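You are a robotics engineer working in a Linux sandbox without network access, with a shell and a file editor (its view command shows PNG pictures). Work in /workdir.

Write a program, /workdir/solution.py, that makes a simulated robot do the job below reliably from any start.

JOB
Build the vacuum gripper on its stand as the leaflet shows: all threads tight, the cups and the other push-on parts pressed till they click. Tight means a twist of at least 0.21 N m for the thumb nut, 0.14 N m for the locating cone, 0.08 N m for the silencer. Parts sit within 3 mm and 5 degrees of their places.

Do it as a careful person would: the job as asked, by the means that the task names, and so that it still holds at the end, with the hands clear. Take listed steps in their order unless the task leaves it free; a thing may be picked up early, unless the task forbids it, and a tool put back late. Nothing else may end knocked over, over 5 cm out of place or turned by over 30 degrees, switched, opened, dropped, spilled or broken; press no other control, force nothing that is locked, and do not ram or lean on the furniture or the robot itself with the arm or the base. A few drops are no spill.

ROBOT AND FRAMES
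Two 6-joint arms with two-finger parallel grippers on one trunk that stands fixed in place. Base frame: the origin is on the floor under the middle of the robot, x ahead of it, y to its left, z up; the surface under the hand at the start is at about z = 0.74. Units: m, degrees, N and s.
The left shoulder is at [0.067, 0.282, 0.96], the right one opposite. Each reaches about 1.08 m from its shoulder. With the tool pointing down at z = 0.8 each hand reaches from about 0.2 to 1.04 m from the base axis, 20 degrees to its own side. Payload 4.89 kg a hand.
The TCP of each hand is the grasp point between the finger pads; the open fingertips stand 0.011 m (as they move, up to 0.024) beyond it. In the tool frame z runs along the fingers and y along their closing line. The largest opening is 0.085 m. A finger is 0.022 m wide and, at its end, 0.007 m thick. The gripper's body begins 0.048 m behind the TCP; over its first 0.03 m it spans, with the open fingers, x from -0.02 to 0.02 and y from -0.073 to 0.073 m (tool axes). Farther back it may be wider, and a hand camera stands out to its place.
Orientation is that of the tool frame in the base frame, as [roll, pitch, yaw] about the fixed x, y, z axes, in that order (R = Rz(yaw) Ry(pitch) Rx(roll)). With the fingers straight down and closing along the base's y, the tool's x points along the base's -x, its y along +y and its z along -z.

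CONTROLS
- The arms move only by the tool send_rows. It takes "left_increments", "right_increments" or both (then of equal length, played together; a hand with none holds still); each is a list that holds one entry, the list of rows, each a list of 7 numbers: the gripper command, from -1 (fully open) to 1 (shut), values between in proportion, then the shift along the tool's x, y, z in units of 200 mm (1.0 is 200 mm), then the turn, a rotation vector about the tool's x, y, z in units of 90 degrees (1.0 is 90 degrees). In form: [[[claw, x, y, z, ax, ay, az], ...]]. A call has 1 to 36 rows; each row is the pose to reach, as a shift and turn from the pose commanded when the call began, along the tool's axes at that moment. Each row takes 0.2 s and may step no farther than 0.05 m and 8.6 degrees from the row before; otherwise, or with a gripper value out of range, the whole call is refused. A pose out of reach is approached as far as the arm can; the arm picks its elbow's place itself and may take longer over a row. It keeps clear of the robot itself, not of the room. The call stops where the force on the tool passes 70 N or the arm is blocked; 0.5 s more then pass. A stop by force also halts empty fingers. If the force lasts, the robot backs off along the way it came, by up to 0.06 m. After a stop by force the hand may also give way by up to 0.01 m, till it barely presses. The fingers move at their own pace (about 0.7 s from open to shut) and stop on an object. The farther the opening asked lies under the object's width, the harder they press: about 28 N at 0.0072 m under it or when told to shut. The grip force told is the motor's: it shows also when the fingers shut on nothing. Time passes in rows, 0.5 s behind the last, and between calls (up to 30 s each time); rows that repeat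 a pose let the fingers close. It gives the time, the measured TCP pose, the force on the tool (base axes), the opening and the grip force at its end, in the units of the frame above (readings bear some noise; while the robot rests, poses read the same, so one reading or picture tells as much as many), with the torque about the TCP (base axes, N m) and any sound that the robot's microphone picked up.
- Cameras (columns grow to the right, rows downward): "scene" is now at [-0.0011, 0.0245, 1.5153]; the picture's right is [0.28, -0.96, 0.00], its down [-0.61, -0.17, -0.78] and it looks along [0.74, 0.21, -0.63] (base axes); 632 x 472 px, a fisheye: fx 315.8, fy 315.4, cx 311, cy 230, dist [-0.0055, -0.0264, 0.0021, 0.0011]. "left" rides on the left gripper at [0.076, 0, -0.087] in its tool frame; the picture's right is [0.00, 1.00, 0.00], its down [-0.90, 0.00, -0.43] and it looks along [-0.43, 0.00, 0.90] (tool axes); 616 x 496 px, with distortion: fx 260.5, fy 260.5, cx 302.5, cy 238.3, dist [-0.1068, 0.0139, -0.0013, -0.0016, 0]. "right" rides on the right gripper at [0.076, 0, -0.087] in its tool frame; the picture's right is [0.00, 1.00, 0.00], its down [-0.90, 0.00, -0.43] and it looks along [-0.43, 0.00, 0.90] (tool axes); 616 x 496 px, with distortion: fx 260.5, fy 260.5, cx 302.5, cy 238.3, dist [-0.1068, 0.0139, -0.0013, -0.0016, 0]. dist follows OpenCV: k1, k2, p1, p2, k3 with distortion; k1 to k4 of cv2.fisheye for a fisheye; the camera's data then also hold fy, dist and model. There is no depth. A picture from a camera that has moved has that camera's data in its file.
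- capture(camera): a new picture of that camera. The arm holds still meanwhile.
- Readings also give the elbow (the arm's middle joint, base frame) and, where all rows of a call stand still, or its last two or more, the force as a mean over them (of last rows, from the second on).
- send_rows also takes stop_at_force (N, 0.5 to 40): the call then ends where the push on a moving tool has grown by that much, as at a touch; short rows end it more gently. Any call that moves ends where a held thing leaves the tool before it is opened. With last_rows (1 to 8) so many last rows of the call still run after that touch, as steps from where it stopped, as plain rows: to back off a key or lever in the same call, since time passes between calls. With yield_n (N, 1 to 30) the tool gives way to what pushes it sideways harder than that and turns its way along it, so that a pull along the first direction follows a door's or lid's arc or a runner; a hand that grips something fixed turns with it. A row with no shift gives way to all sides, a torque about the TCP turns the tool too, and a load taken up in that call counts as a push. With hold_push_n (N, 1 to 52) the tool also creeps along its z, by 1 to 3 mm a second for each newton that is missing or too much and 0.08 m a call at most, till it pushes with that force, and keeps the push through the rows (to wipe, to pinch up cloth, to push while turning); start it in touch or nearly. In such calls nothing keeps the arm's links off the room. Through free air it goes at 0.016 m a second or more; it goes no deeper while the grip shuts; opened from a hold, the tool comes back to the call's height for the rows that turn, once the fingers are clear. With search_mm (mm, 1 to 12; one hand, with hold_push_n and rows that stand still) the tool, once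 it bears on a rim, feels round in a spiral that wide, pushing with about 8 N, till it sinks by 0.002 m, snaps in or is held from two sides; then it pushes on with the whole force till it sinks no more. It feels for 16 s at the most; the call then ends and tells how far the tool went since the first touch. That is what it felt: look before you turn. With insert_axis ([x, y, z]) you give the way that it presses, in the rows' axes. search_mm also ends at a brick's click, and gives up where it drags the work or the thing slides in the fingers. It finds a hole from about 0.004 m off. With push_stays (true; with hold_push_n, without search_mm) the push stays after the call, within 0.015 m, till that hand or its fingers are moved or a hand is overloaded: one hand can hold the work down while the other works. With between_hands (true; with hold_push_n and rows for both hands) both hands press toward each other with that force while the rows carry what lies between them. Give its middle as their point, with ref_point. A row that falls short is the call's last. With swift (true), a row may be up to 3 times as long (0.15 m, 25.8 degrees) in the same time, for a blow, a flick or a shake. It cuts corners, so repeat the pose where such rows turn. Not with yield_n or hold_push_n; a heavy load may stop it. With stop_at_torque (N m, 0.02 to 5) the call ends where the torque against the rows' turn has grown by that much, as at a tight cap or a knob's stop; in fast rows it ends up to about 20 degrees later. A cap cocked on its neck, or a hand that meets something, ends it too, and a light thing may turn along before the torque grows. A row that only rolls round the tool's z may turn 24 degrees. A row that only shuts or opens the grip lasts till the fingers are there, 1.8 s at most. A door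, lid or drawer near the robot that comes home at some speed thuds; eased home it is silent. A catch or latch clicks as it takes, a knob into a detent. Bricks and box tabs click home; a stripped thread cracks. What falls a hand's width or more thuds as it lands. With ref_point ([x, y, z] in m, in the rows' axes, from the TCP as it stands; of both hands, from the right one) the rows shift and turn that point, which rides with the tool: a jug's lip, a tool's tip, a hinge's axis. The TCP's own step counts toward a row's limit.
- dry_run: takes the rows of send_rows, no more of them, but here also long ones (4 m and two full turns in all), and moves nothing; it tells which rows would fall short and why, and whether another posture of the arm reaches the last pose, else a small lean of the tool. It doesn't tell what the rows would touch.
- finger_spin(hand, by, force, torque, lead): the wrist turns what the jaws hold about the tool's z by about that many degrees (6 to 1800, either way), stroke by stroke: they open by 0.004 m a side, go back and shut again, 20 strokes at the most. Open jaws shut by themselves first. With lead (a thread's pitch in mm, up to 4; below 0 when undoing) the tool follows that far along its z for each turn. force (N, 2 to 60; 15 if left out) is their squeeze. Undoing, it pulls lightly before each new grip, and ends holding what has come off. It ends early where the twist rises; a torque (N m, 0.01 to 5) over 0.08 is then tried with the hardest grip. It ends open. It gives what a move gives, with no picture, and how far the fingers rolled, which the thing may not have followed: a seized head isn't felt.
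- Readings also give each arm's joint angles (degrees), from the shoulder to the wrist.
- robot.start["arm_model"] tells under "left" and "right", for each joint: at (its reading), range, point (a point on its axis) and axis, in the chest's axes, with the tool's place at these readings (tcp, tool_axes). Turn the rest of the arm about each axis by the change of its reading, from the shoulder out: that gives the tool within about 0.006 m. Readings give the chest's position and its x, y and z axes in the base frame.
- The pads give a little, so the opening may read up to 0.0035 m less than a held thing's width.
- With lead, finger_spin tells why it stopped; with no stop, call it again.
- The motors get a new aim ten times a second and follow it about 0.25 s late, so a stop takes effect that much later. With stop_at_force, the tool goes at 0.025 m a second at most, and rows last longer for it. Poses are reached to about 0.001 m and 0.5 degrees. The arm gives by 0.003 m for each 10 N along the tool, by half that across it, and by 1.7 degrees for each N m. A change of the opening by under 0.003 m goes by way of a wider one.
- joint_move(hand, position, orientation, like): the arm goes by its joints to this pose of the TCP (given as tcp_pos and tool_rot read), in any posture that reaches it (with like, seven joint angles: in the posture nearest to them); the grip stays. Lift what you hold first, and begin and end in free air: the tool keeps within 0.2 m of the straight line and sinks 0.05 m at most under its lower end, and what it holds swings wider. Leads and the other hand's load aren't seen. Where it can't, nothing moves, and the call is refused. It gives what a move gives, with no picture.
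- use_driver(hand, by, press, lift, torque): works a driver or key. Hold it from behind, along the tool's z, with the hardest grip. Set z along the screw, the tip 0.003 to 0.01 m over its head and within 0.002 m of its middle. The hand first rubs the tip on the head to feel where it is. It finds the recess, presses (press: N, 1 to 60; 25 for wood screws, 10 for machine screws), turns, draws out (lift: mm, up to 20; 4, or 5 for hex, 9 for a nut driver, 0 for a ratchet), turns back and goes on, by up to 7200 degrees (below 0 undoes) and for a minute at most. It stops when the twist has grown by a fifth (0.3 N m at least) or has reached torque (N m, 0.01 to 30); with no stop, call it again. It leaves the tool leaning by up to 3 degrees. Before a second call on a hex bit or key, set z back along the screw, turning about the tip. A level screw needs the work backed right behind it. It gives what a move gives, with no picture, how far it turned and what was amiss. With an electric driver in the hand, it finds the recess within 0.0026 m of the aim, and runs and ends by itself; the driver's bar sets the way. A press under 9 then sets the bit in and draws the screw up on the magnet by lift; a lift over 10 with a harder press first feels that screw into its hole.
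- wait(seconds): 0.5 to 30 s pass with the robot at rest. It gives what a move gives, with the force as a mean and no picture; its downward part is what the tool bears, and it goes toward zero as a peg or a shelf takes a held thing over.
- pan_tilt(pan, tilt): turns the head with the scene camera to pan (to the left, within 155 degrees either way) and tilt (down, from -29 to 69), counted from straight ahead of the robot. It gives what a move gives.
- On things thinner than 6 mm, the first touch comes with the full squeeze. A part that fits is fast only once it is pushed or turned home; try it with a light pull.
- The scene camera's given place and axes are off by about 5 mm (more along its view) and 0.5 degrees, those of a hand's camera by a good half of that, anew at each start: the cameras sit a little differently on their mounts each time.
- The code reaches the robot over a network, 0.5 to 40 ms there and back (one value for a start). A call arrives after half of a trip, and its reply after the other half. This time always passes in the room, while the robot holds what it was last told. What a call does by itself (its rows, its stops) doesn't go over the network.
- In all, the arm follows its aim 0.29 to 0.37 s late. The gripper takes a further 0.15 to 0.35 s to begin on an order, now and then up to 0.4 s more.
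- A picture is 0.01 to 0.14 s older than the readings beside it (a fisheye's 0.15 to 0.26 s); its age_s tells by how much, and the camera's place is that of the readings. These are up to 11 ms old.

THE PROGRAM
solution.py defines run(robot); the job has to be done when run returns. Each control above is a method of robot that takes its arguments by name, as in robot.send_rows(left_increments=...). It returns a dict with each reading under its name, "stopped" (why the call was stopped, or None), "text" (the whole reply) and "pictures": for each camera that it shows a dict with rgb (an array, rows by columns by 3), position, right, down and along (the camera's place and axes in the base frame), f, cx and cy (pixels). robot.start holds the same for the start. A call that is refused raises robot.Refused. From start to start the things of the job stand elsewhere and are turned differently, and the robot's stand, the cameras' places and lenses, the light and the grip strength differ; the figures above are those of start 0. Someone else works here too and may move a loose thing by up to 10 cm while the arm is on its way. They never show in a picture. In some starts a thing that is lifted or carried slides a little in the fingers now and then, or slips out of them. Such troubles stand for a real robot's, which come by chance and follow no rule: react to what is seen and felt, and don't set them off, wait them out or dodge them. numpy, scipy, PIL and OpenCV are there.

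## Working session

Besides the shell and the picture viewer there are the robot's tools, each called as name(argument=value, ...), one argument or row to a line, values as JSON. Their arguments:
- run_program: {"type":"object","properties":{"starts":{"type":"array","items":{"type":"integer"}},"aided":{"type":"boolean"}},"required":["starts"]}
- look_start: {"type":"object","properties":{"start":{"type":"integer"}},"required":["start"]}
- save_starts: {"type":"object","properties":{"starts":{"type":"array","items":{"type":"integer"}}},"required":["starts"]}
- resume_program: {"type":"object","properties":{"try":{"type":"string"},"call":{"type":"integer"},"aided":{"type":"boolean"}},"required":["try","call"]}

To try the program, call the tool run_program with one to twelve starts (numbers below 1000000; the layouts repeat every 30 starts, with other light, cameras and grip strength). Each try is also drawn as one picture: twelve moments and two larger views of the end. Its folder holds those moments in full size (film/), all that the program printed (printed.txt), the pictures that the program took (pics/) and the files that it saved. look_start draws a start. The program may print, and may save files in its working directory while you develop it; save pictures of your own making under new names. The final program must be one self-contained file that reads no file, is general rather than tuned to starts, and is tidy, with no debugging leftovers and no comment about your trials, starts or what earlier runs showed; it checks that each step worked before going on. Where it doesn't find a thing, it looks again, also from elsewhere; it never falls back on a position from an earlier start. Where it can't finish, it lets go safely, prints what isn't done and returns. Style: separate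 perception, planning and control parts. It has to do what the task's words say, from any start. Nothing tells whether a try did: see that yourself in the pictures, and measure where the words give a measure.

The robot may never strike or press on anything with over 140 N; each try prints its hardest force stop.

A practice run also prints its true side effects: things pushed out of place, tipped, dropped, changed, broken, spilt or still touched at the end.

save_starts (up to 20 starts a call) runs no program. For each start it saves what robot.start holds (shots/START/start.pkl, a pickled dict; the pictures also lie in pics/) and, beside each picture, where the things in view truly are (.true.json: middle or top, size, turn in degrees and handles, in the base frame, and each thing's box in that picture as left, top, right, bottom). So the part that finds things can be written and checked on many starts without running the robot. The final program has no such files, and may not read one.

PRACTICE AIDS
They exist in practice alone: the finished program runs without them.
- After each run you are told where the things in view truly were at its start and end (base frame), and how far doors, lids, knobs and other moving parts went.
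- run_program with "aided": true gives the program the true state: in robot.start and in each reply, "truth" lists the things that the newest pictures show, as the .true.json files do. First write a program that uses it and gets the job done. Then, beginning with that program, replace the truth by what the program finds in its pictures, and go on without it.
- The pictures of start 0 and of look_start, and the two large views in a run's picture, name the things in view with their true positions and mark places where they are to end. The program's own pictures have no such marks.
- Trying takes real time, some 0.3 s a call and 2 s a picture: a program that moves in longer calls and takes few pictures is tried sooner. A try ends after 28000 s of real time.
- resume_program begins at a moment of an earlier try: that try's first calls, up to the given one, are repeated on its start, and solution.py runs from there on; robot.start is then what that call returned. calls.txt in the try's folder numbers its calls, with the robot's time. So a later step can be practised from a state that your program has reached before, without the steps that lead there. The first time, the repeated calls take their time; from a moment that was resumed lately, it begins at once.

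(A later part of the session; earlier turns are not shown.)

run_program(
  starts=[148,149,150,151,152,153,154,155,156,157,158,159],
)

```text
start 148: the program ran to its end; ended at 1808 s after 1017 calls; force stops 0; side effects: none; picture: runs/035_start148/film.png
truly, at the start (base frame, m): gripper beam middle [0.834, 0.323, 0.766], turned -7.0 degrees; cross arm middle [0.985, 0.445, 0.766], turned -91.0 degrees; coil spring middle [0.644, 0.115, 0.752], turned -23.0 degrees; coil spring middle [0.777, 0.201, 0.752], turned -12.0 degrees; cross arm middle [0.775, 0.6, 0.766], turned -138.0 degrees; coil spring middle [0.648, -0.037, 0.752], turned -50.0 degrees; coil spring middle [0.985, 0.137, 0.752], turned -173.0 degrees; thumb nut middle [0.728, 0.11, 0.75], turned 95.0 degrees; locating cone middle [0.725, -0.183, 0.775], turned -62.0 degrees; bellows cup middle [0.678, -0.256, 0.755], turned 22.0 degrees; bellows cup middle [0.806, -0.036, 0.755], turned -121.0 degrees; thumb nut middle [0.869, -0.323, 0.75], turned 31.0 degrees; locating cone middle [0.738, -0.401, 0.775], turned 32.0 degrees; bellows cup middle [0.817, -0.201, 0.755], turned -119.0 degrees; bellows cup middle [0.924, -0.12, 0.755], turned -98.0 degrees; vacuum ejector middle [1.019, -0.313, 0.759], turned -39.0 degrees
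truly, at the end (base frame, m): gripper beam middle [0.854, 0.1, 0.811], turned -90.0 degrees; cross arm middle [0.855, 0.012, 0.837], turned -91.0 degrees; coil spring middle [0.763, 0.014, 0.843], turned 19.0 degrees; coil spring middle [0.946, 0.188, 0.843], turned 4.0 degrees; cross arm middle [0.854, 0.188, 0.837], turned -90.0 degrees; coil spring middle [0.946, 0.011, 0.843], turned -39.0 degrees; coil spring middle [0.762, 0.187, 0.843], turned -105.0 degrees; thumb nut middle [0.855, 0.012, 0.835], turned -170.0 degrees; locating cone middle [0.855, -0.044, 0.846], turned 96.0 degrees; bellows cup middle [0.762, 0.188, 0.87], turned 49.0 degrees; bellows cup middle [0.946, 0.188, 0.87], turned -108.0 degrees; thumb nut middle [0.854, 0.188, 0.835], turned -142.0 degrees; locating cone middle [0.854, 0.244, 0.846], turned -135.0 degrees; bellows cup middle [0.763, 0.013, 0.87], turned -100.0 degrees; bellows cup middle [0.947, 0.011, 0.87], turned -110.0 degrees; vacuum ejector middle [0.854, 0.1, 0.83], turned -90.0 degrees
The gripper is built.

start 149: the program ran to its end; ended at 2000 s after 1163 calls; force stops 0; side effects: none; picture: runs/035_start149/film.png
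truly, at the start (base frame, m): gripper beam middle [0.845, 0.291, 0.766], turned -26.0 degrees; cross arm middle [0.778, 0.519, 0.766], turned 94.0 degrees; coil spring middle [0.721, 0.123, 0.752], turned 136.0 degrees; coil spring middle [0.77, -0.009, 0.752], turned -165.0 degrees; cross arm middle [0.831, 0.459, 0.766], turned -95.0 degrees; coil spring middle [0.745, -0.125, 0.752], turned 114.0 degrees; coil spring middle [0.758, -0.063, 0.752], turned 154.0 degrees; thumb nut middle [0.865, -0.168, 0.75], turned -13.0 degrees; locating cone middle [0.824, -0.241, 0.775], turned 90.0 degrees; bellows cup middle [0.673, -0.131, 0.755], turned 135.0 degrees; bellows cup middle [0.965, -0.208, 0.755], turned -161.0 degrees; thumb nut middle [0.841, -0.108, 0.75], turned -113.0 degrees; locating cone middle [0.936, -0.115, 0.775], turned -88.0 degrees; bellows cup middle [0.773, -0.483, 0.755], turned -79.0 degrees; bellows cup middle [0.984, -0.351, 0.755], turned 31.0 degrees; vacuum ejector middle [0.702, -0.343, 0.759], turned -49.0 degrees
truly, at the end (base frame, m): gripper beam middle [0.855, 0.05, 0.811], turned -90.0 degrees; cross arm middle [0.855, 0.139, 0.837], turned 90.0 degrees; coil spring middle [0.763, 0.138, 0.843], turned 145.0 degrees; coil spring middle [0.946, 0.139, 0.843], turned -176.0 degrees; cross arm middle [0.856, -0.038, 0.837], turned -90.0 degrees; coil spring middle [0.947, -0.038, 0.843], turned 118.0 degrees; coil spring middle [0.763, -0.037, 0.843], turned 107.0 degrees; thumb nut middle [0.855, -0.038, 0.835], turned 81.0 degrees; locating cone middle [0.855, 0.194, 0.846], turned -90.0 degrees; bellows cup middle [0.764, -0.038, 0.87], turned 141.0 degrees; bellows cup middle [0.948, -0.038, 0.87], turned -146.0 degrees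; thumb nut middle [0.855, 0.138, 0.835], turned 42.0 degrees; locating cone middle [0.856, -0.094, 0.846], turned 44.0 degrees; bellows cup middle [0.947, 0.139, 0.87], turned -32.0 degrees; bellows cup middle [0.763, 0.138, 0.87], turned 63.0 degrees; vacuum ejector middle [0.855, 0.05, 0.83], turned -89.0 degrees
Taking stock again, because the fingers did not close on the part as they should.
The gripper is built.

start 150: the program ran to its end; ended at 1978 s after 1119 calls; force stops 0; side effects: none; picture: runs/035_start150/film.png
truly, at the start (base frame, m): gripper beam middle [0.886, 0.223, 0.766], turned 28.0 degrees; cross arm middle [0.819, 0.397, 0.766], turned -89.0 degrees; coil spring middle [0.754, -0.093, 0.752], turned -35.0 degrees; coil spring middle [0.746, 0.023, 0.752], turned 106.0 degrees; cross arm middle [0.88, 0.476, 0.766], turned 101.0 degrees; coil spring middle [0.753, -0.054, 0.752], turned -11.0 degrees; coil spring middle [0.809, -0.096, 0.752], turned 6.0 degrees; thumb nut middle [0.764, -0.37, 0.75], turned -78.0 degrees; locating cone middle [0.825, -0.391, 0.775], turned 2.0 degrees; bellows cup middle [1.022, -0.104, 0.755], turned 116.0 degrees; bellows cup middle [1.003, -0.225, 0.755], turned -47.0 degrees; thumb nut middle [0.966, -0.047, 0.75], turned -74.0 degrees; locating cone middle [0.908, -0.133, 0.775], turned 163.0 degrees; bellows cup middle [0.645, -0.359, 0.755], turned -123.0 degrees; bellows cup middle [0.704, -0.094, 0.755], turned 91.0 degrees; vacuum ejector middle [0.696, -0.247, 0.759], turned 118.0 degrees
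truly, at the end (base frame, m): gripper beam middle [0.855, 0.05, 0.811], turned -90.0 degrees; cross arm middle [0.855, -0.037, 0.837], turned -90.0 degrees; coil spring middle [0.763, -0.038, 0.843], turned -45.0 degrees; coil spring middle [0.762, 0.138, 0.843], turned 119.0 degrees; cross arm middle [0.855, 0.138, 0.837], turned 90.0 degrees; coil spring middle [0.946, 0.138, 0.843], turned -43.0 degrees; coil spring middle [0.948, -0.037, 0.843], turned -18.0 degrees; thumb nut middle [0.855, 0.138, 0.835], turned 139.0 degrees; locating cone middle [0.855, 0.194, 0.846], turned -171.0 degrees; bellows cup middle [0.947, -0.037, 0.87], turned 89.0 degrees; bellows cup middle [0.763, 0.138, 0.87], turned -17.0 degrees; thumb nut middle [0.855, -0.038, 0.835], turned 36.0 degrees; locating cone middle [0.855, -0.094, 0.846], turned -64.0 degrees; bellows cup middle [0.947, 0.138, 0.87], turned -89.0 degrees; bellows cup middle [0.763, -0.037, 0.87], turned 93.0 degrees; vacuum ejector middle [0.855, 0.05, 0.83], turned -90.0 degrees
Taking stock again, because the fingers did not close on the part as they should.
The gripper is built.

start 151: the program ran to its end; ended at 1776 s after 1036 calls; force stops 0; side effects: none; picture: runs/035_start151/film.png
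truly, at the start (base frame, m): gripper beam middle [0.865, 0.3, 0.766], turned -2.0 degrees; cross arm middle [0.989, 0.405, 0.766], turned -89.0 degrees; coil spring middle [0.732, 0.043, 0.752], turned 114.0 degrees; coil spring middle [0.849, 0.192, 0.752], turned -125.0 degrees; cross arm middle [0.826, 0.514, 0.766], turned 86.0 degrees; coil spring middle [0.961, 0.176, 0.752], turned 178.0 degrees; coil spring middle [0.749, -0.414, 0.752], turned -168.0 degrees; thumb nut middle [0.67, -0.357, 0.75], turned -6.0 degrees; locating cone middle [0.895, -0.347, 0.775], turned -74.0 degrees; bellows cup middle [0.888, -0.101, 0.755], turned -176.0 degrees; bellows cup middle [1.119, -0.35, 0.755], turned 112.0 degrees; thumb nut middle [0.85, -0.298, 0.75], turned 139.0 degrees; locating cone middle [0.727, -0.233, 0.775], turned -152.0 degrees; bellows cup middle [1.053, -0.23, 0.755], turned -167.0 degrees; bellows cup middle [0.814, -0.504, 0.755], turned 147.0 degrees; vacuum ejector middle [0.959, -0.519, 0.759], turned -65.0 degrees
truly, at the end (base frame, m): gripper beam middle [0.855, 0.051, 0.811], turned -90.0 degrees; cross arm middle [0.855, -0.037, 0.837], turned -90.0 degrees; coil spring middle [0.763, -0.037, 0.843], turned 94.0 degrees; coil spring middle [0.763, 0.138, 0.843], turned -124.0 degrees; cross arm middle [0.854, 0.139, 0.837], turned 90.0 degrees; coil spring middle [0.947, -0.036, 0.843], turned -116.0 degrees; coil spring middle [0.946, 0.139, 0.843], turned 66.0 degrees; thumb nut middle [0.854, 0.139, 0.835], turned 164.0 degrees; locating cone middle [0.854, 0.195, 0.846], turned 123.0 degrees; bellows cup middle [0.947, -0.037, 0.87], turned 178.0 degrees; bellows cup middle [0.762, 0.139, 0.87], turned 139.0 degrees;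 thumb nut middle [0.855, -0.037, 0.835], turned -88.0 degrees; locating cone middle [0.855, -0.093, 0.846], turned -10.0 degrees; bellows cup middle [0.763, -0.037, 0.87], turned -160.0 degrees; bellows cup middle [0.946, 0.139, 0.87], turned -162.0 degrees; vacuum ejector middle [0.855, 0.051, 0.83], turned -90.0 degrees
The gripper is built.

start 152: the program ran to its end; ended at 2002 s after 1193 calls; force stops 0; side effects: none; picture: runs/035_start152/film.png
truly, at the start (base frame, m): gripper beam middle [0.853, 0.17, 0.766], turned -21.0 degrees; cross arm middle [0.755, 0.357, 0.766], turned 75.0 degrees; coil spring middle [0.656, 0.009, 0.752], turned 58.0 degrees; coil spring middle [0.703, -0.008, 0.752], turned -157.0 degrees; cross arm middle [0.767, 0.449, 0.766], turned 83.0 degrees; coil spring middle [0.651, -0.117, 0.752], turned -112.0 degrees; coil spring middle [0.911, -0.223, 0.752], turned 173.0 degrees; thumb nut middle [0.934, -0.382, 0.75], turned -29.0 degrees; locating cone middle [0.754, -0.519, 0.775], turned -121.0 degrees; bellows cup middle [0.731, -0.583, 0.755], turned -164.0 degrees; bellows cup middle [1.049, -0.347, 0.755], turned 118.0 degrees; thumb nut middle [0.956, -0.228, 0.75], turned 148.0 degrees; locating cone middle [1.09, -0.451, 0.775], turned -98.0 degrees; bellows cup middle [0.808, -0.18, 0.755], turned -106.0 degrees; bellows cup middle [0.7, -0.106, 0.755], turned -164.0 degrees; vacuum ejector middle [0.853, -0.43, 0.759], turned -69.0 degrees
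truly, at the end (base frame, m): gripper beam middle [0.855, -0.05, 0.811], turned -90.0 degrees; cross arm middle [0.855, -0.138, 0.837], turned 90.0 degrees; coil spring middle [0.762, 0.039, 0.843], turned 50.0 degrees; coil spring middle [0.947, 0.038, 0.843], turned -147.0 degrees; cross arm middle [0.854, 0.038, 0.837], turned 90.0 degrees; coil spring middle [0.763, -0.139, 0.843], turned -114.0 degrees; coil spring middle [0.948, -0.138, 0.843], turned 72.0 degrees; thumb nut middle [0.855, 0.038, 0.835], turned 133.0 degrees; locating cone middle [0.855, -0.194, 0.846], turned 43.0 degrees; bellows cup middle [0.762, 0.039, 0.87], turned -117.0 degrees; bellows cup middle [0.946, 0.038, 0.87], turned 151.0 degrees; thumb nut middle [0.855, -0.138, 0.835], turned -38.0 degrees; locating cone middle [0.854, 0.094, 0.846], turned 73.0 degrees; bellows cup middle [0.947, -0.138, 0.87], turned -66.0 degrees; bellows cup middle [0.763, -0.138, 0.87], turned -161.0 degrees; vacuum ejector middle [0.855, -0.05, 0.83], turned -90.0 degrees
Taking stock again, because the fingers did not close on the part as they should.
The gripper is built.

start 153: the program ran to its end; ended at 1885 s after 1091 calls; force stops 0; side effects: none; picture: runs/035_start153/film.png
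truly, at the start (base frame, m): gripper beam middle [0.82, 0.109, 0.766], turned 1.0 degrees; cross arm middle [0.9, 0.274, 0.766], turned 104.0 degrees; coil spring middle [0.719, 0.011, 0.752], turned 75.0 degrees; coil spring middle [0.811, -0.24, 0.752], turned -98.0 degrees; cross arm middle [0.886, 0.491, 0.766], turned -51.0 degrees; coil spring middle [0.701, -0.173, 0.752], turned -144.0 degrees; coil spring middle [0.845, -0.175, 0.752], turned 139.0 degrees; thumb nut middle [0.734, -0.094, 0.75], turned 93.0 degrees; locating cone middle [0.707, -0.602, 0.775], turned 127.0 degrees; bellows cup middle [0.858, -0.499, 0.755], turned -74.0 degrees; bellows cup middle [0.681, -0.285, 0.755], turned -169.0 degrees; thumb nut middle [0.857, -0.245, 0.75], turned -85.0 degrees; locating cone middle [0.765, -0.532, 0.775], turned -94.0 degrees; bellows cup middle [0.737, -0.369, 0.755], turned 32.0 degrees; bellows cup middle [0.681, -0.436, 0.755], turned -51.0 degrees; vacuum ejector middle [1.074, -0.54, 0.759], turned -151.0 degrees
truly, at the end (base frame, m): gripper beam middle [0.855, -0.05, 0.811], turned -90.0 degrees; cross arm middle [0.855, -0.138, 0.837], turned 90.0 degrees; coil spring middle [0.946, 0.038, 0.843], turned 63.0 degrees; coil spring middle [0.947, -0.137, 0.843], turned 178.0 degrees; cross arm middle [0.855, 0.039, 0.837], turned -91.0 degrees; coil spring middle [0.763, -0.138, 0.843], turned -134.0 degrees; coil spring middle [0.762, 0.039, 0.843], turned 158.0 degrees; thumb nut middle [0.854, 0.038, 0.835], turned -66.0 degrees; locating cone middle [0.854, 0.094, 0.846], turned -29.0 degrees; bellows cup middle [0.763, 0.04, 0.87], turned -35.0 degrees; bellows cup middle [0.763, -0.138, 0.87], turned -161.0 degrees; thumb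 nut middle [0.855, -0.138, 0.835], turned -13.0 degrees; locating cone middle [0.855, -0.194, 0.846], turned 61.0 degrees; bellows cup middle [0.947, -0.138, 0.87], turned 56.0 degrees; bellows cup middle [0.947, 0.038, 0.87], turned -9.0 degrees; vacuum ejector middle [0.855, -0.05, 0.83], turned -90.0 degrees
Taking stock again, because a part was heard to pop off.
The gripper is built.

start 154: the program ran to its end; ended at 1809 s after 1021 calls; force stops 0; side effects: none; picture: runs/035_start154/film.png
truly, at the start (base frame, m): gripper beam middle [0.866, 0.254, 0.766], turned -160.0 degrees; cross arm middle [0.792, 0.526, 0.766], turned -99.0 degrees; coil spring middle [0.735, 0.083, 0.752], turned 33.0 degrees; coil spring middle [0.951, -0.038, 0.752], turned -38.0 degrees; cross arm middle [0.826, 0.421, 0.766], turned 102.0 degrees; coil spring middle [0.642, -0.17, 0.752], turned 128.0 degrees; coil spring middle [0.689, 0.005, 0.752], turned -134.0 degrees; thumb nut middle [0.739, -0.326, 0.75], turned -178.0 degrees; locating cone middle [0.796, -0.442, 0.775], turned -131.0 degrees; bellows cup middle [0.88, -0.302, 0.755], turned -36.0 degrees; bellows cup middle [1.0, -0.176, 0.755], turned -74.0 degrees; thumb nut middle [0.981, -0.408, 0.75], turned -79.0 degrees; locating cone middle [0.89, -0.239, 0.775], turned -3.0 degrees; bellows cup middle [0.684, -0.298, 0.755], turned 130.0 degrees; bellows cup middle [0.692, -0.402, 0.755], turned 56.0 degrees; vacuum ejector middle [0.845, -0.132, 0.759], turned -145.0 degrees
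truly, at the end (base frame, m): gripper beam middle [0.855, 0.05, 0.811], turned -90.0 degrees; cross arm middle [0.855, 0.139, 0.837], turned -89.0 degrees; coil spring middle [0.763, 0.138, 0.843], turned 37.0 degrees; coil spring middle [0.946, -0.038, 0.843], turned -7.0 degrees; cross arm middle [0.855, -0.037, 0.837], turned 90.0 degrees; coil spring middle [0.947, 0.14, 0.843], turned 158.0 degrees; coil spring middle [0.763, -0.037, 0.843], turned -134.0 degrees; thumb nut middle [0.856, -0.038, 0.835], turned 5.0 degrees; locating cone middle [0.855, 0.194, 0.846], turned 67.0 degrees; bellows cup middle [0.763, 0.137, 0.87], turned -4.0 degrees; bellows cup middle [0.947, -0.037, 0.87], turned -66.0 degrees; thumb nut middle [0.855, 0.138, 0.835], turned 44.0 degrees; locating cone middle [0.856, -0.094, 0.846], turned 138.0 degrees; bellows cup middle [0.763, -0.037, 0.87], turned 149.0 degrees; bellows cup middle [0.947, 0.14, 0.87], turned 87.0 degrees; vacuum ejector middle [0.855, 0.05, 0.83], turned -90.0 degrees
The gripper is built.

start 155: the program ran to its end; ended at 2527 s after 1513 calls; force stops 0; side effects: none; picture: runs/035_start155/film.png
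truly, at the start (base frame, m): gripper beam middle [0.889, 0.329, 0.766], turned -1.0 degrees; cross arm middle [0.849, 0.464, 0.766], turned -106.0 degrees; coil spring middle [0.777, -0.041, 0.752], turned -123.0 degrees; coil spring middle [0.667, -0.141, 0.752], turned -169.0 degrees; cross arm middle [0.914, 0.586, 0.766], turned -88.0 degrees; coil spring middle [0.762, -0.293, 0.752], turned 142.0 degrees; coil spring middle [0.7, 0.0, 0.752], turned -118.0 degrees; thumb nut middle [0.851, -0.334, 0.75], turned -169.0 degrees; locating cone middle [0.91, -0.339, 0.775], turned -13.0 degrees; bellows cup middle [0.677, -0.227, 0.755], turned -141.0 degrees; bellows cup middle [0.834, -0.022, 0.755], turned 120.0 degrees; thumb nut middle [0.847, -0.251, 0.75], turned -169.0 degrees; locating cone middle [0.661, -0.093, 0.775], turned 100.0 degrees; bellows cup middle [1.052, -0.409, 0.755], turned 140.0 degrees; bellows cup middle [0.664, -0.292, 0.755], turned -79.0 degrees; vacuum ejector middle [0.976, -0.182, 0.759], turned 128.0 degrees
truly, at the end (base frame, m): gripper beam middle [0.855, 0.1, 0.811], turned -90.0 degrees; cross arm middle [0.856, 0.012, 0.837], turned -90.0 degrees; coil spring middle [0.764, 0.011, 0.843], turned -96.0 degrees; coil spring middle [0.762, 0.187, 0.843], turned -121.0 degrees; cross arm middle [0.855, 0.187, 0.837], turned -90.0 degrees; coil spring middle [0.946, 0.188, 0.843], turned 170.0 degrees; coil spring middle [0.947, 0.012, 0.843], turned -112.0 degrees; thumb nut middle [0.855, 0.188, 0.835], turned 20.0 degrees; locating cone middle [0.855, 0.244, 0.846], turned 177.0 degrees; bellows cup middle [0.948, 0.012, 0.87], turned -120.0 degrees; bellows cup middle [0.764, 0.011, 0.87], turned 126.0 degrees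; thumb nut middle [0.855, 0.012, 0.835], turned -23.0 degrees; locating cone middle [0.855, -0.044, 0.846], turned -142.0 degrees; bellows cup middle [0.947, 0.188, 0.87], turned 132.0 degrees; bellows cup middle [0.763, 0.187, 0.87], turned -45.0 degrees; vacuum ejector middle [0.855, 0.1, 0.83], turned -90.0 degrees
Taking stock again, because the fingers did not close on the part as they should.
Taking stock again, because a part was heard to pop off.
Taking stock again, because the plug did not go on its pin.
The gripper is built.

start 156: the program ran to its end; ended at 2058 s after 1197 calls; force stops 0; side effects: none; picture: runs/035_start156/film.png
truly, at the start (base frame, m): gripper beam middle [0.809, 0.321, 0.766], turned -9.0 degrees; cross arm middle [0.913, 0.579, 0.766], turned -110.0 degrees; coil spring middle [0.654, 0.12, 0.752], turned -176.0 degrees; coil spring middle [0.695, 0.083, 0.752], turned 55.0 degrees; cross arm middle [0.87, 0.466, 0.766], turned 97.0 degrees; coil spring middle [0.892, 0.186, 0.752], turned 91.0 degrees; coil spring middle [0.75, 0.132, 0.752], turned 99.0 degrees; thumb nut middle [0.8, -0.118, 0.75], turned -151.0 degrees; locating cone middle [0.816, -0.187, 0.775], turned 132.0 degrees; bellows cup middle [0.861, -0.089, 0.755], turned 59.0 degrees; bellows cup middle [0.873, -0.317, 0.755], turned -141.0 degrees; thumb nut middle [0.898, -0.241, 0.75], turned 56.0 degrees; locating cone middle [0.735, -0.347, 0.775], turned -74.0 degrees; bellows cup middle [0.735, 0.029, 0.755], turned -99.0 degrees; bellows cup middle [0.82, -0.41, 0.755], turned -86.0 degrees; vacuum ejector middle [0.756, -0.282, 0.759], turned -23.0 degrees
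truly, at the end (base frame, m): gripper beam middle [0.855, 0.051, 0.811], turned -90.0 degrees; cross arm middle [0.854, 0.139, 0.837], turned -90.0 degrees; coil spring middle [0.945, -0.038, 0.843], turned 164.0 degrees; coil spring middle [0.762, -0.037, 0.843], turned 47.0 degrees; cross arm middle [0.854, -0.037, 0.837], turned 90.0 degrees; coil spring middle [0.945, 0.138, 0.843], turned 68.0 degrees; coil spring middle [0.762, 0.139, 0.843], turned 104.0 degrees; thumb nut middle [0.854, -0.037, 0.835], turned -38.0 degrees; locating cone middle [0.854, -0.093, 0.846], turned -94.0 degrees; bellows cup middle [0.946, -0.037, 0.87], turned 65.0 degrees; bellows cup middle [0.762, 0.139, 0.87], turned -110.0 degrees; thumb nut middle [0.855, 0.139, 0.835], turned 176.0 degrees; locating cone middle [0.855, 0.195, 0.846], turned 82.0 degrees; bellows cup middle [0.762, -0.037, 0.87], turned -99.0 degrees; bellows cup middle [0.946, 0.139, 0.87], turned -43.0 degrees; vacuum ejector middle [0.855, 0.051, 0.83], turned -90.0 degrees
Taking stock again, because the fingers did not close on the part as they should.
Taking stock again, because a part was heard to pop off.
The gripper is built.

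start 157: the program ran to its end; ended at 1900 s after 1044 calls; force stops 0; side effects: none; picture: runs/035_start157/film.png
truly, at the start (base frame, m): gripper beam middle [0.839, 0.375, 0.766], turned 9.0 degrees; cross arm middle [0.787, 0.512, 0.766], turned 88.0 degrees; coil spring middle [0.697, 0.049, 0.752], turned 101.0 degrees; coil spring middle [0.642, 0.047, 0.752], turned -83.0 degrees; cross arm middle [0.822, 0.627, 0.766], turned 72.0 degrees; coil spring middle [0.754, 0.07, 0.752], turned -3.0 degrees; coil spring middle [0.811, 0.012, 0.752], turned 4.0 degrees; thumb nut middle [0.803, -0.216, 0.75], turned 166.0 degrees; locating cone middle [0.807, -0.291, 0.775], turned -86.0 degrees; bellows cup middle [0.738, 0.197, 0.755], turned -150.0 degrees; bellows cup middle [0.916, -0.122, 0.755], turned -173.0 degrees; thumb nut middle [0.908, -0.247, 0.75], turned 33.0 degrees; locating cone middle [0.784, -0.122, 0.775], turned 35.0 degrees; bellows cup middle [0.977, -0.158, 0.755], turned -37.0 degrees; bellows cup middle [0.728, -0.074, 0.755], turned 178.0 degrees; vacuum ejector middle [0.84, -0.052, 0.759], turned 168.0 degrees
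truly, at the end (base frame, m): gripper beam middle [0.854, 0.15, 0.811], turned -90.0 degrees; cross arm middle [0.855, 0.062, 0.837], turned 90.0 degrees; coil spring middle [0.763, 0.062, 0.843], turned 84.0 degrees; coil spring middle [0.763, 0.238, 0.843], turned -66.0 degrees; cross arm middle [0.855, 0.238, 0.837], turned 90.0 degrees; coil spring middle [0.947, 0.239, 0.843], turned -17.0 degrees; coil spring middle [0.947, 0.062, 0.843], turned -5.0 degrees; thumb nut middle [0.855, 0.062, 0.835], turned -45.0 degrees; locating cone middle [0.854, 0.294, 0.846], turned 97.0 degrees; bellows cup middle [0.763, 0.062, 0.87], turned -165.0 degrees; bellows cup middle [0.947, 0.062, 0.87], turned -158.0 degrees; thumb nut middle [0.854, 0.238, 0.835], turned -170.0 degrees; locating cone middle [0.855, 0.006, 0.846], turned -173.0 degrees; bellows cup middle [0.947, 0.239, 0.87], turned -5.0 degrees; bellows cup middle [0.763, 0.238, 0.87], turned -155.0 degrees; vacuum ejector middle [0.854, 0.15, 0.83], turned -90.0 degrees
The gripper is built.

start 158: the program ran to its end; ended at 1787 s after 1042 calls; force stops 0; side effects: none; picture: runs/035_start158/film.png
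truly, at the start (base frame, m): gripper beam middle [0.848, 0.352, 0.766], turned 2.0 degrees; cross arm middle [0.825, 0.457, 0.766], turned -90.0 degrees; coil spring middle [0.855, -0.137, 0.752], turned 25.0 degrees; coil spring middle [0.951, 0.203, 0.752], turned 73.0 degrees; cross arm middle [0.877, 0.595, 0.766], turned -138.0 degrees; coil spring middle [0.908, -0.127, 0.752], turned 73.0 degrees; thumb nut middle [0.794, -0.025, 0.75], turned 54.0 degrees; locating cone middle [0.979, -0.208, 0.775], turned 47.0 degrees; bellows cup middle [0.775, -0.167, 0.755], turned -80.0 degrees; bellows cup middle [0.929, -0.282, 0.755], turned 102.0 degrees; thumb nut middle [0.918, -0.418, 0.75], turned 57.0 degrees; locating cone middle [0.804, -0.448, 0.775], turned -72.0 degrees; bellows cup middle [1.064, -0.186, 0.755], turned -161.0 degrees; bellows cup middle [0.712, -0.086, 0.755], turned -170.0 degrees; vacuum ejector middle [0.896, -0.056, 0.759], turned 124.0 degrees; silencer middle [0.793, -0.074, 0.76], turned 110.0 degrees
truly, at the end (base frame, m): gripper beam middle [0.855, 0.1, 0.811], turned -90.0 degrees; cross arm middle [0.855, 0.012, 0.837], turned -90.0 degrees; coil spring middle [0.762, 0.012, 0.843], turned 63.0 degrees; coil spring middle [0.946, 0.188, 0.843], turned 64.0 degrees; cross arm middle [0.855, 0.188, 0.837], turned -90.0 degrees; coil spring middle [0.946, 0.012, 0.843], turned 67.0 degrees; coil spring middle [0.763, 0.188, 0.843], turned -60.0 degrees; thumb nut middle [0.854, 0.012, 0.835], turned 177.0 degrees; locating cone middle [0.854, -0.044, 0.846], turned -180.0 degrees; bellows cup middle [0.763, 0.188, 0.87], turned -54.0 degrees; bellows cup middle [0.947, 0.188, 0.87], turned 46.0 degrees; thumb nut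 middle [0.855, 0.188, 0.835], turned -129.0 degrees; locating cone middle [0.855, 0.244, 0.846], turned 128.0 degrees; bellows cup middle [0.947, 0.012, 0.87], turned -157.0 degrees; bellows cup middle [0.763, 0.012, 0.87], turned -165.0 degrees; vacuum ejector middle [0.855, 0.1, 0.83], turned -90.0 degrees
The gripper is built.

start 159: the program ran to its end; ended at 1978 s after 1129 calls; force stops 0; side effects: none; picture: runs/035_start159/film.png
truly, at the start (base frame, m): gripper beam middle [0.805, 0.209, 0.766], turned 0.0 degrees; cross arm middle [0.808, 0.325, 0.766], turned 85.0 degrees; coil spring middle [0.751, -0.285, 0.752], turned -39.0 degrees; coil spring middle [0.746, 0.008, 0.752], turned 17.0 degrees; cross arm middle [0.966, 0.418, 0.766], turned 76.0 degrees; coil spring middle [0.668, -0.094, 0.752], turned -131.0 degrees; coil spring middle [0.956, -0.281, 0.752], turned -56.0 degrees; thumb nut middle [0.861, -0.352, 0.75], turned 5.0 degrees; locating cone middle [0.895, -0.24, 0.775], turned 56.0 degrees; bellows cup middle [0.834, -0.198, 0.755], turned -45.0 degrees; bellows cup middle [0.719, -0.075, 0.755], turned 159.0 degrees; thumb nut middle [0.771, -0.159, 0.75], turned -51.0 degrees; locating cone middle [0.958, -0.163, 0.775], turned -11.0 degrees; bellows cup middle [0.721, -0.346, 0.755], turned 43.0 degrees; bellows cup middle [0.799, -0.624, 0.755], turned -7.0 degrees; vacuum ejector middle [0.992, -0.099, 0.759], turned -16.0 degrees
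truly, at the end (base frame, m): gripper beam middle [0.855, -0.05, 0.811], turned -90.0 degrees; cross arm middle [0.856, -0.137, 0.837], turned 90.0 degrees; coil spring middle [0.946, 0.039, 0.843], turned -22.0 degrees; coil spring middle [0.764, -0.137, 0.843], turned 85.0 degrees; cross arm middle [0.855, 0.038, 0.837], turned 90.0 degrees; coil spring middle [0.763, 0.038, 0.843], turned -119.0 degrees; coil spring middle [0.947, -0.138, 0.843], turned -45.0 degrees; thumb nut middle [0.855, -0.138, 0.835], turned 141.0 degrees; locating cone middle [0.856, -0.194, 0.846], turned -153.0 degrees; bellows cup middle [0.948, -0.138, 0.87], turned -34.0 degrees; bellows cup middle [0.764, -0.137, 0.87], turned 173.0 degrees; thumb nut middle [0.855, 0.038, 0.835], turned 88.0 degrees; locating cone middle [0.854, 0.094, 0.846], turned 168.0 degrees; bellows cup middle [0.763, 0.038, 0.87], turned 77.0 degrees; bellows cup middle [0.947, 0.039, 0.87], turned 46.0 degrees; vacuum ejector middle [0.855, -0.05, 0.83], turned -90.0 degrees
Taking stock again, because a part was heard to pop off.
The gripper is built.
```

```bash
cd /workdir; for s in 149 150 152 155 156; do echo "== $s"; n=$(grep -n "did not close" runs/035_start$s/log.txt | head -1 | cut -d: -f1); head -$n runs/035_start$s/log.txt | grep -E "STEP|take " | tail -2 | cut -c1-170; head -$n runs/035_start$s/log.txt | tail -6 | cut -c1-200; done
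```

```text
== 149
  85  136.6 STEP beam cpu 15
  85  136.6   take spring [758. -63. 740.] tilt 0 ('right', 0, 17) cost 4.6 to (array([ 820., -360.,  740.]), 0)
  89  143.0     . r 2  [757.5 -61.9 794.7]  f [-0.5, -0.3, 0.1] m 0.01 g 25.6 N 0.1
  90  144.8     . r 6 {'stop_at_force': 4} [758. -63. 770.]  f [-0.2, 0.0, 1.1] m 0.0 g 25.6 N 0.1
  90  144.8   close moved [-0.6 -0.2 -0. ] 
  91  146.0     . r 1  [758. -63. 770.]  f [0.3, 0.2, 0.1] m 0.04 g 0.0 N 21.8
  92  147.4     . r 1  [758. -63. 770.]  f [-0.2, -0.1, 0.5] m -0.01 g 26.2 N 0.1
  92  147.4 >> Taking stock again, because the fingers did not close on the part as they should.
== 150
 180  288.9 STEP right thumb nut cpu 22
 180  288.9   take thumb nut [ 920. -280.  740.] tilt 0 ('right', 0, 28) cost 0.3 to right thumb nut
 186  300.5     . r 1  [ 919.5 -279.3  788.6]  f [-0.3, -0.3, -0.4] m 0.02 g 37.1 N 0.0
 187  302.2     . r 5 {'stop_at_force': 4} [ 920.1 -279.7  769. ]  f [-0.9, 0.9, 0.2] m 0.01 g 37.1 N 0.1
 187  302.2   close moved [ 0.2 -0.1 -0. ] 
 188  303.7     . r 1  [ 920.1 -279.6  769.2]  f [-0.6, 0.2, 0.0] m -0.01 g 0.0 N 31.0
 189  305.3     . r 1  [ 920.1 -279.6  769.1]  f [0.5, -0.4, -0.1] m -0.02 g 36.6 N 0.1
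 189  305.3 >> Taking stock again, because the fingers did not close on the part as they should.
== 152
 920 1558.8 STEP spring 2 on the left cross arm cpu 35
 920 1558.8   take spring [657.  10. 740.] tilt 0 ('right', 0, 17) cost 0.4 to spring 2 on the left cross arm
 927 1572.5     . r 1  [654.4  10.  794.9]  f [0.0, -0.2, 0.2] m -0.02 g 26.2 N 0.1
 928 1574.4     . r 6 {'stop_at_force': 4} [656.9   8.8 770.3]  f [1.6, 0.7, -0.2] m 0.04 g 26.2 N 0.1
 928 1574.4   close moved [-1.7 -0.5 -0. ] 
 929 1575.8     . r 1  [657.    8.7 770.1]  f [-0.7, -0.3, 0.8] m 0.0 g 0.0 N 20.3
 930 1577.2     . r 1  [656.9   8.8 770.1]  f [-0.4, 0.1, 0.3] m -0.04 g 26.0 N 0.1
 930 1577.2 >> Taking stock again, because the fingers did not close on the part as they should.
== 155
 409  737.2 STEP ejector cpu 22
 409  737.2   take ejector [ 976. -183.  740.] tilt 0 ('right', 25, 30) cost 2.8 to ejector
 415  751.7     . r 1  [ 972.4 -176.4  811. ]  f [0.1, 0.3, 0.5] m -0.02 g 38.7 N 0.1
 416  754.0     . r 8 {'stop_at_force': 4} [ 970.2 -175.6  774. ]  f [0.2, 0.2, 0.8] m -0.01 g 38.7 N 0.0
 416  754.0   close moved [-0.   0.2  0. ] 
 417  755.5     . r 1  [ 970.  -175.5  773.5]  f [0.2, -0.2, -0.7] m 0.0 g 0.0 N 23.2
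 418  756.9     . r 1  [ 970.  -175.5  773.5]  f [0.5, -0.7, -0.2] m 0.01 g 39.0 N 0.0
 418  756.9 >> Taking stock again, because the fingers did not close on the part as they should.
== 156
  83  136.7 STEP beam cpu 15
  83  136.7   take spring [892. 186. 740.] tilt 0 ('left', 0, 17) cost 4.9 to (array([960., 380., 740.]), 0)
  90  150.6     . l 1  [891.1 187.2 795.2]  f [0.3, -0.2, -0.1] m -0.04 g 26.0 N 0.0
  91  152.4     . l 6 {'stop_at_force': 4} [892.  186.5 768.9]  f [0.4, -0.1, -0.5] m -0.02 g 26.0 N 0.0
  91  152.4   close moved [-0.6  0.8 -0. ] 
  92  153.6     . l 1  [892.  186.5 768.9]  f [0.6, 0.2, 0.4] m 0.01 g 0.0 N 20.1
  93  154.8     . l 1  [892.  186.5 768.8]  f [-0.3, 0.9, -0.4] m -0.04 g 26.1 N 0.1
  93  154.8 >> Taking stock again, because the fingers did not close on the part as they should.
```

```bash
cd /workdir && for s in 153 155 156 159; do echo "== $s"; n=$(grep -n "pop off" runs/035_start$s/log.txt | head -1 | cut -d: -f1); head -$n runs/035_start$s/log.txt | grep -E "STEP|take " | tail -2 | cut -c1-170; head -$n runs/035_start$s/log.txt | tail -14 | cut -c1-190; done
```

```text
== 153
 461  833.8 STEP silencer cpu 28
 461  833.8   take silencer [ 942. -279.  740.] tilt 0 ('right', 0, 21) cost 0.4 to silencer
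 492  879.6     . r 18 {'stop_at_force': 3.0} [856.3 -24.9 882.3] d[0.3 0.2 8.5] f [-0.8, -0.3, 0.5] m 0.01 g 21.0 N 12.0 stopped in row 3 (right hand): F
 493  880.5     . r 1  [857.7 -24.8 884.8] d[ 1.7  0.3 11. ] f [0.1, 0.2, 0.1] m 0.02 g 21.0 N 13.4
 494  881.4     . r 1  [857.4 -24.7 885.4] d[ 1.4  0.  11.6] f [-0.7, 0.5, -0.4] m -0.02 g 21.0 N 12.9
 495  883.3     . r 24 {'stop_at_force': 3.0} [857.6 -24.7 883. ] d[1.6 0.  9.2] f [0.1, -0.4, 0.4] m 0.03 g 21.0 N 13.1 stopped in row 7 (right hand): F
 496  884.9     . r 19 {'stop_at_force': 3.0} [857.6 -24.7 883. ] d[1.6 0.  9.2] f [-0.5, -0.2, 0.6] m -0.01 g 21.0 N 12.2 stopped in row 6 (right hand): F
 497  885.8     . r 1  [857.6 -24.9 885.1] d[ 1.6 -0.2 11.3] f [-0.2, -0.1, 0.1] m 0.0 g 21.0 N 12.1
 498  886.7     . r 1  [854.1 -24.5 885. ] d[-1.9  0.2 11.2] f [0.2, 0.4, -1.0] m 0.03 g 21.0 N 12.6
 499  887.6     . r 1  [855.3 -24.7 885.9] d[-0.7  0.4 12.1] f [0.4, -0.3, -0.1] m -0.01 g 21.0 N 12.7
 500  888.5     . r 1  [854.5 -24.6 886. ] d[-1.5  0.1 12.2] f [0.0, 0.0, 0.2] m 0.01 g 21.0 N 12.4
 501  891.9     . r 24 {'stop_at_force': 3.0} [855.1 -24.8 878. ] d[-1.  -0.   4.2] f [0.4, 0.5, 0.1] m -0.01 g 21.0 N 13.2 stopped in row 15 (right hand): F
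 501  891.9   screw
 502  894.2     . r 8 {'yield_n': 1} [854.8 -25.1 877.8] d[-0.2  0.5  4. ] f [0.7, 0.2, -0.4] m 0.06 g 21.0 N 12.7
 503  896.5     . r 8 {'yield_n': 1} [853.9 -24.8 877.7] d[ 0.1 -0.3  3.9] f [0.1, 0.3, -0.1] m -0.01 g 21.0 N 12.9 heard: pop
 503  896.5 >> Taking stock again, because a part was heard to pop off.
== 155
 650 1128.0 STEP silencer cpu 44
 650 1128.0   take silencer [720.  99. 740.] tilt 0 ('left', 0, 21) cost 0.0 to silencer
 653 1138.5     . l 17  [721.3  97.8 843. ]  f [0.4, -0.3, -0.3] m 0.06 g 29.6 N 0.0
 656 1140.5     . l 1  [718.1  97.8 809.8]  f [-1.0, -0.3, 0.4] m -0.01 g 29.6 N 0.1
 657 1141.3     . l 1  [719.9  98.3 810.8]  f [-0.1, 0.6, 0.1] m 0.03 g 29.6 N 0.1
 658 1143.6     . l 8 {'stop_at_force': 4} [721.8  97.3 774.4]  f [1.2, -0.7, -0.7] m -0.04 g 29.6 N 0.1
 658 1143.6   close moved [ 0.1 -0.8 -0. ] 
 659 1146.4     . l 10 {'yield_n': 1} [721.8  97.3 774.4]  f [0.4, 0.3, -0.2] m 0.01 g 20.7 N 16.6
 659 1146.4   mate
 660 1151.2     . l 20  [763.6 436.8 808.1] d[-92.2 311.  -64.8] f [0.1, -0.3, 0.0] m -0.02 g 20.7 N 16.2
 661 1155.0     . l 16  [854.7 127.2 914.6] d[ 0.9  1.8 41.8] f [0.4, -0.2, -0.3] m 0.0 g 20.7 N 16.4
 663 1156.1   load moved [-0.3  0.2 -0.2] [-0.  -0.6  0. ]  | host 
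 664 1158.4     . l 7 {'stop_at_force': 3.0} [854.3 125.6 887.3] d[ 0.2 -0.1 14.3] f [-0.3, -0.7, 0.9] m 0.02 g 20.7 N 16.6
 665 1159.2     . l 1  [854.5 125.8 885.4] d[ 0.1 -0.  12.4] f [0.3, 0.2, 0.2] m 0.02 g 20.7 N 16.4
 666 1162.5     . l 24 {'stop_at_force': 3.0} [853.9 126.  877.3] d[-0.5  0.2  4.3] f [-1.0, 1.3, 0.0] m -0.01 g 20.7 N 16.2 heard: pop stopped in row 13 (left hand): F
 666 1162.5 >> Taking stock again, because a part was heard to pop off.
== 156
 556  959.7 STEP silencer cpu 35
 556  959.7   take silencer [ 784. -122.  740.] tilt 0 ('left', 0, 21) cost 0.3 to silencer
 565  978.8   close moved [-0.3 -0.3 -0. ] 
 566  981.8     . l 10 {'yield_n': 1} [ 783.5 -122.8  775. ]  f [0.6, 0.8, -0.2] m 0.02 g 20.7 N 14.5
 566  981.8   mate
 567  986.7     . l 20  [ 789.6 -135.8  826.9] d[ -65.9 -210.3  -46.5] f [-0.1, 0.4, 0.7] m 0.01 g 20.7 N 14.2
 568  991.4     . l 20  [856.1  74.5 913.9] d[ 0.6 -0.3 40.5] f [-0.8, -0.6, -0.2] m 0.04 g 20.7 N 13.6
 569  992.4     . l 2  [855.8  74.8 914.8] d[ 0.3 -0.  41.4] f [0.2, -0.4, 0.3] m 0.01 g 20.7 N 14.0
 571  993.4   load moved [-0.4  0.3 -0.3] [-0.  -0.8  0. ]  | host 
 572  995.7     . l 7 {'stop_at_force': 3.0} [855.6  75.2 887.1] d[ 0.2 -0.1 13.3] f [0.5, -0.1, -1.2] m -0.04 g 20.7 N 13.8
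 573  996.5     . l 1  [855.6  75.4 885.9] d[ 0.2  0.1 12.1] f [0.4, 0.1, 0.0] m -0.01 g 20.7 N 13.5
 574  999.4     . l 24 {'stop_at_force': 3.0} [855.2  75.3 881.9] d[-0.2  0.   8.1] f [0.3, -0.7, 0.3] m -0.02 g 20.7 N 14.1 stopped in row 12 (left hand): F
 575 1001.3     . l 17 {'stop_at_force': 3.0} [855.   75.6 878.2] d[-0.6  0.4  4.4] f [-3.4, 1.3, -1.4] m 0.0 g 20.7 N 14.0 stopped in row 7 (left hand): F
 575 1001.3   screw
 576 1003.9     . l 8 {'yield_n': 1} [855.9  75.3 878.2] d[0.4 0.3 4.4] f [-2.2, 0.3, -2.0] m 0.01 g 20.7 N 13.4 heard: pop
 576 1003.9 >> Taking stock again, because a part was heard to pop off.
== 159
 498  901.9 STEP silencer cpu 31
 498  901.9   take silencer [ 792. -340.  740.] tilt 0 ('right', 0, 21) cost 0.4 to silencer
 499  906.5     . r 18  [ 792.6 -340.8  841.1]  f [-0.1, -0.2, 0.6] m 0.01 g 29.7 N 0.0
 502  908.5     . r 1  [ 793.  -340.8  808.8]  f [-0.5, -0.7, -0.3] m -0.03 g 29.7 N 0.0
 503  909.4     . r 1  [ 792.7 -339.6  809.9]  f [-0.3, 0.7, 0.2] m 0.02 g 29.7 N 0.1
 504  911.6     . r 8 {'stop_at_force': 4} [ 792.2 -338.7  774.6]  f [-0.8, 0.0, 1.0] m 0.02 g 29.7 N 0.0
 504  911.6   close moved [ 0.1  0.3 -0. ] 
 505  914.9     . r 10 {'yield_n': 1} [ 792.2 -338.7  774.4]  f [-0.6, -0.2, -0.4] m 0.0 g 20.7 N 14.8
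 505  914.9   mate
 506  919.7     . r 20  [ 806.1 -159.2  894.4] d[ -48.6 -134.2   21.5] f [0.3, -0.5, -0.1] m -0.04 g 20.7 N 15.6
 507  922.2     . r 9  [854.9 -25.4 913.9] d[ 0.1 -0.4 41. ] f [-0.4, 0.5, 0.0] m 0.0 g 20.7 N 14.9
 509  923.2   load moved [-0.4  0.1 -0.3] [ 0.  -0.7  0. ]  | host 
 510  925.6     . r 7 {'stop_at_force': 3.0} [855.3 -25.4 886.1] d[-0.3 -0.3 13. ] f [0.6, 0.0, -0.2] m -0.01 g 20.7 N 15.3
 511  926.4     . r 1  [855.8 -24.9 885. ] d[ 0.2 -0.  11.9] f [0.8, 0.1, -0.1] m 0.0 g 20.7 N 14.9
 512  929.9     . r 24 {'stop_at_force': 3.0} [855.4 -24.6 877.2] d[-0.2  0.3  4.1] f [0.1, 1.1, -0.7] m -0.01 g 20.7 N 15.3 heard: pop stopped in row 15 (right hand): F
 512  929.9 >> Taking stock again, because a part was heard to pop off.
```

```bash
cd /workdir && for s in 153 155 156 159; do echo "== $s"; grep -E "STEP|heard|>>" runs/035_start$s/log.txt | sed -E 's/^ *([0-9]+) +[0-9.]+ +\. .*heard: ([a-z, ]+).*/\1 [\2]/; s/^ *([0-9]+) +[0-9.]+ STEP (.*) cpu.*/|\1 \2/; s/stopped in row //; s/^ *[0-9]+ +[0-9.]+ >> Taking stock again, because/!!/' | tr '\n' ' ' | sed -E 's/.*(\|[0-9]+ ejector.*pop\].*)/\1/' | cut -c1-1500; echo; done
```

```text
== 153
|435 ejector 457 [snap] |461 silencer 503 [pop] !! a part was heard to pop off. |585 ejector 592 [snap] |596 silencer |641 filter 681 [snap ] |685 plug 720 [snap] |724 sensor 741 [snap] |745 right cone |804 left cone |822 left cone |883 spring 1 on the right cross arm |906 spring 2 on the right cross arm |927 spring 1 on the left cross arm |948 spring 2 on the left cross arm |974 cup 1 on the right cross arm 991 [snap ] |995 cup 2 on the right cross arm 1010 [snap] |1014 cup 1 on the left cross arm 1033 [snap] |1037 cup 2 on the left cross arm 1056 [snap] 1091 1885.3 >> The gripper is built. 

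== 155
|65 beam |83 beam |105 right cross arm |126 left cross arm |151 right thumb nut |283 left thumb nut |300 left thumb nut |409 ejector !! the fingers did not close on the part as they should. |499 ejector |594 ejector 626 [snap] |630 silencer |650 silencer 666 [pop ] !! a part was heard to pop off. |746 ejector 753 [snap] |757 silencer |808 filter 858 [snap] |862 plug !! the plug did not go on its pin. |1069 plug 1091 [snap] |1095 sensor 1120 [snap] |1124 right cone |1179 left cone |1196 left cone |1253 spring 1 on the right cross arm |1275 spring 2 on the right cross arm |1298 spring 1 on the left cross arm |1318 spring 2 on the left cross arm |1338 cup 1 on the right cross arm 1356 [snap] |1360 cup 2 on the right cross arm 1382 [snap] |1386 cup 1 on the left cross arm 1408 [snap] |1412 cup 2 on the left cross arm 1436 [snap] 1513 2527.2 >> The gripper is built. 

== 156
|513 ejector 533 [snap] |537 silencer |556 silencer 576 [pop] !! a part was heard to pop off. |656 ejector 664 [snap] |668 silencer |714 filter 758 [snap] |762 plug |779 plug 801 [snap] |805 sensor 826 [snap ] |830 right cone |887 left cone |902 left cone |965 spring 1 on the right cross arm |985 spring 2 on the right cross arm |1014 spring 1 on the left cross arm |1032 spring 2 on the left cross arm |1048 cup 1 on the right cross arm 1061 [snap ] |1065 cup 2 on the right cross arm 1080 [snap ] |1084 cup 1 on the left cross arm 1099 [snap ] |1103 cup 2 on the left cross arm 1122 [snap] 1197 2057.9 >> The gripper is built. 

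== 159
|66 beam |84 beam |100 beam |117 beam |132 beam |147 beam |171 right cross arm |204 left cross arm |224 right thumb nut |346 left thumb nut |364 left thumb nut |475 ejector 494 [snap] |498 silencer 512 [pop ] !! a part was heard to pop off. |595 ejector 601 [snap] |605 silencer |651 filter 711 [snap] |715 plug 732 [snap] |736 sensor 749 [snap ] |753 right cone |809 left cone |827 left cone |892 spring 1 on the right cross arm |914 spring 2 on the right cross arm |933 spring 1 on the left cross arm |951 spring 2 on the left cross arm |973 cup 1 on the right cross arm 992 [snap] |996 cup 2 on the right cross arm 1010 [snap ] |1014 cup 1 on the left cross arm 1032 [snap ] |1036 cup 2 on the left cross arm 1050 [snap ] 1129 1978.4 >> The gripper is built. 
```

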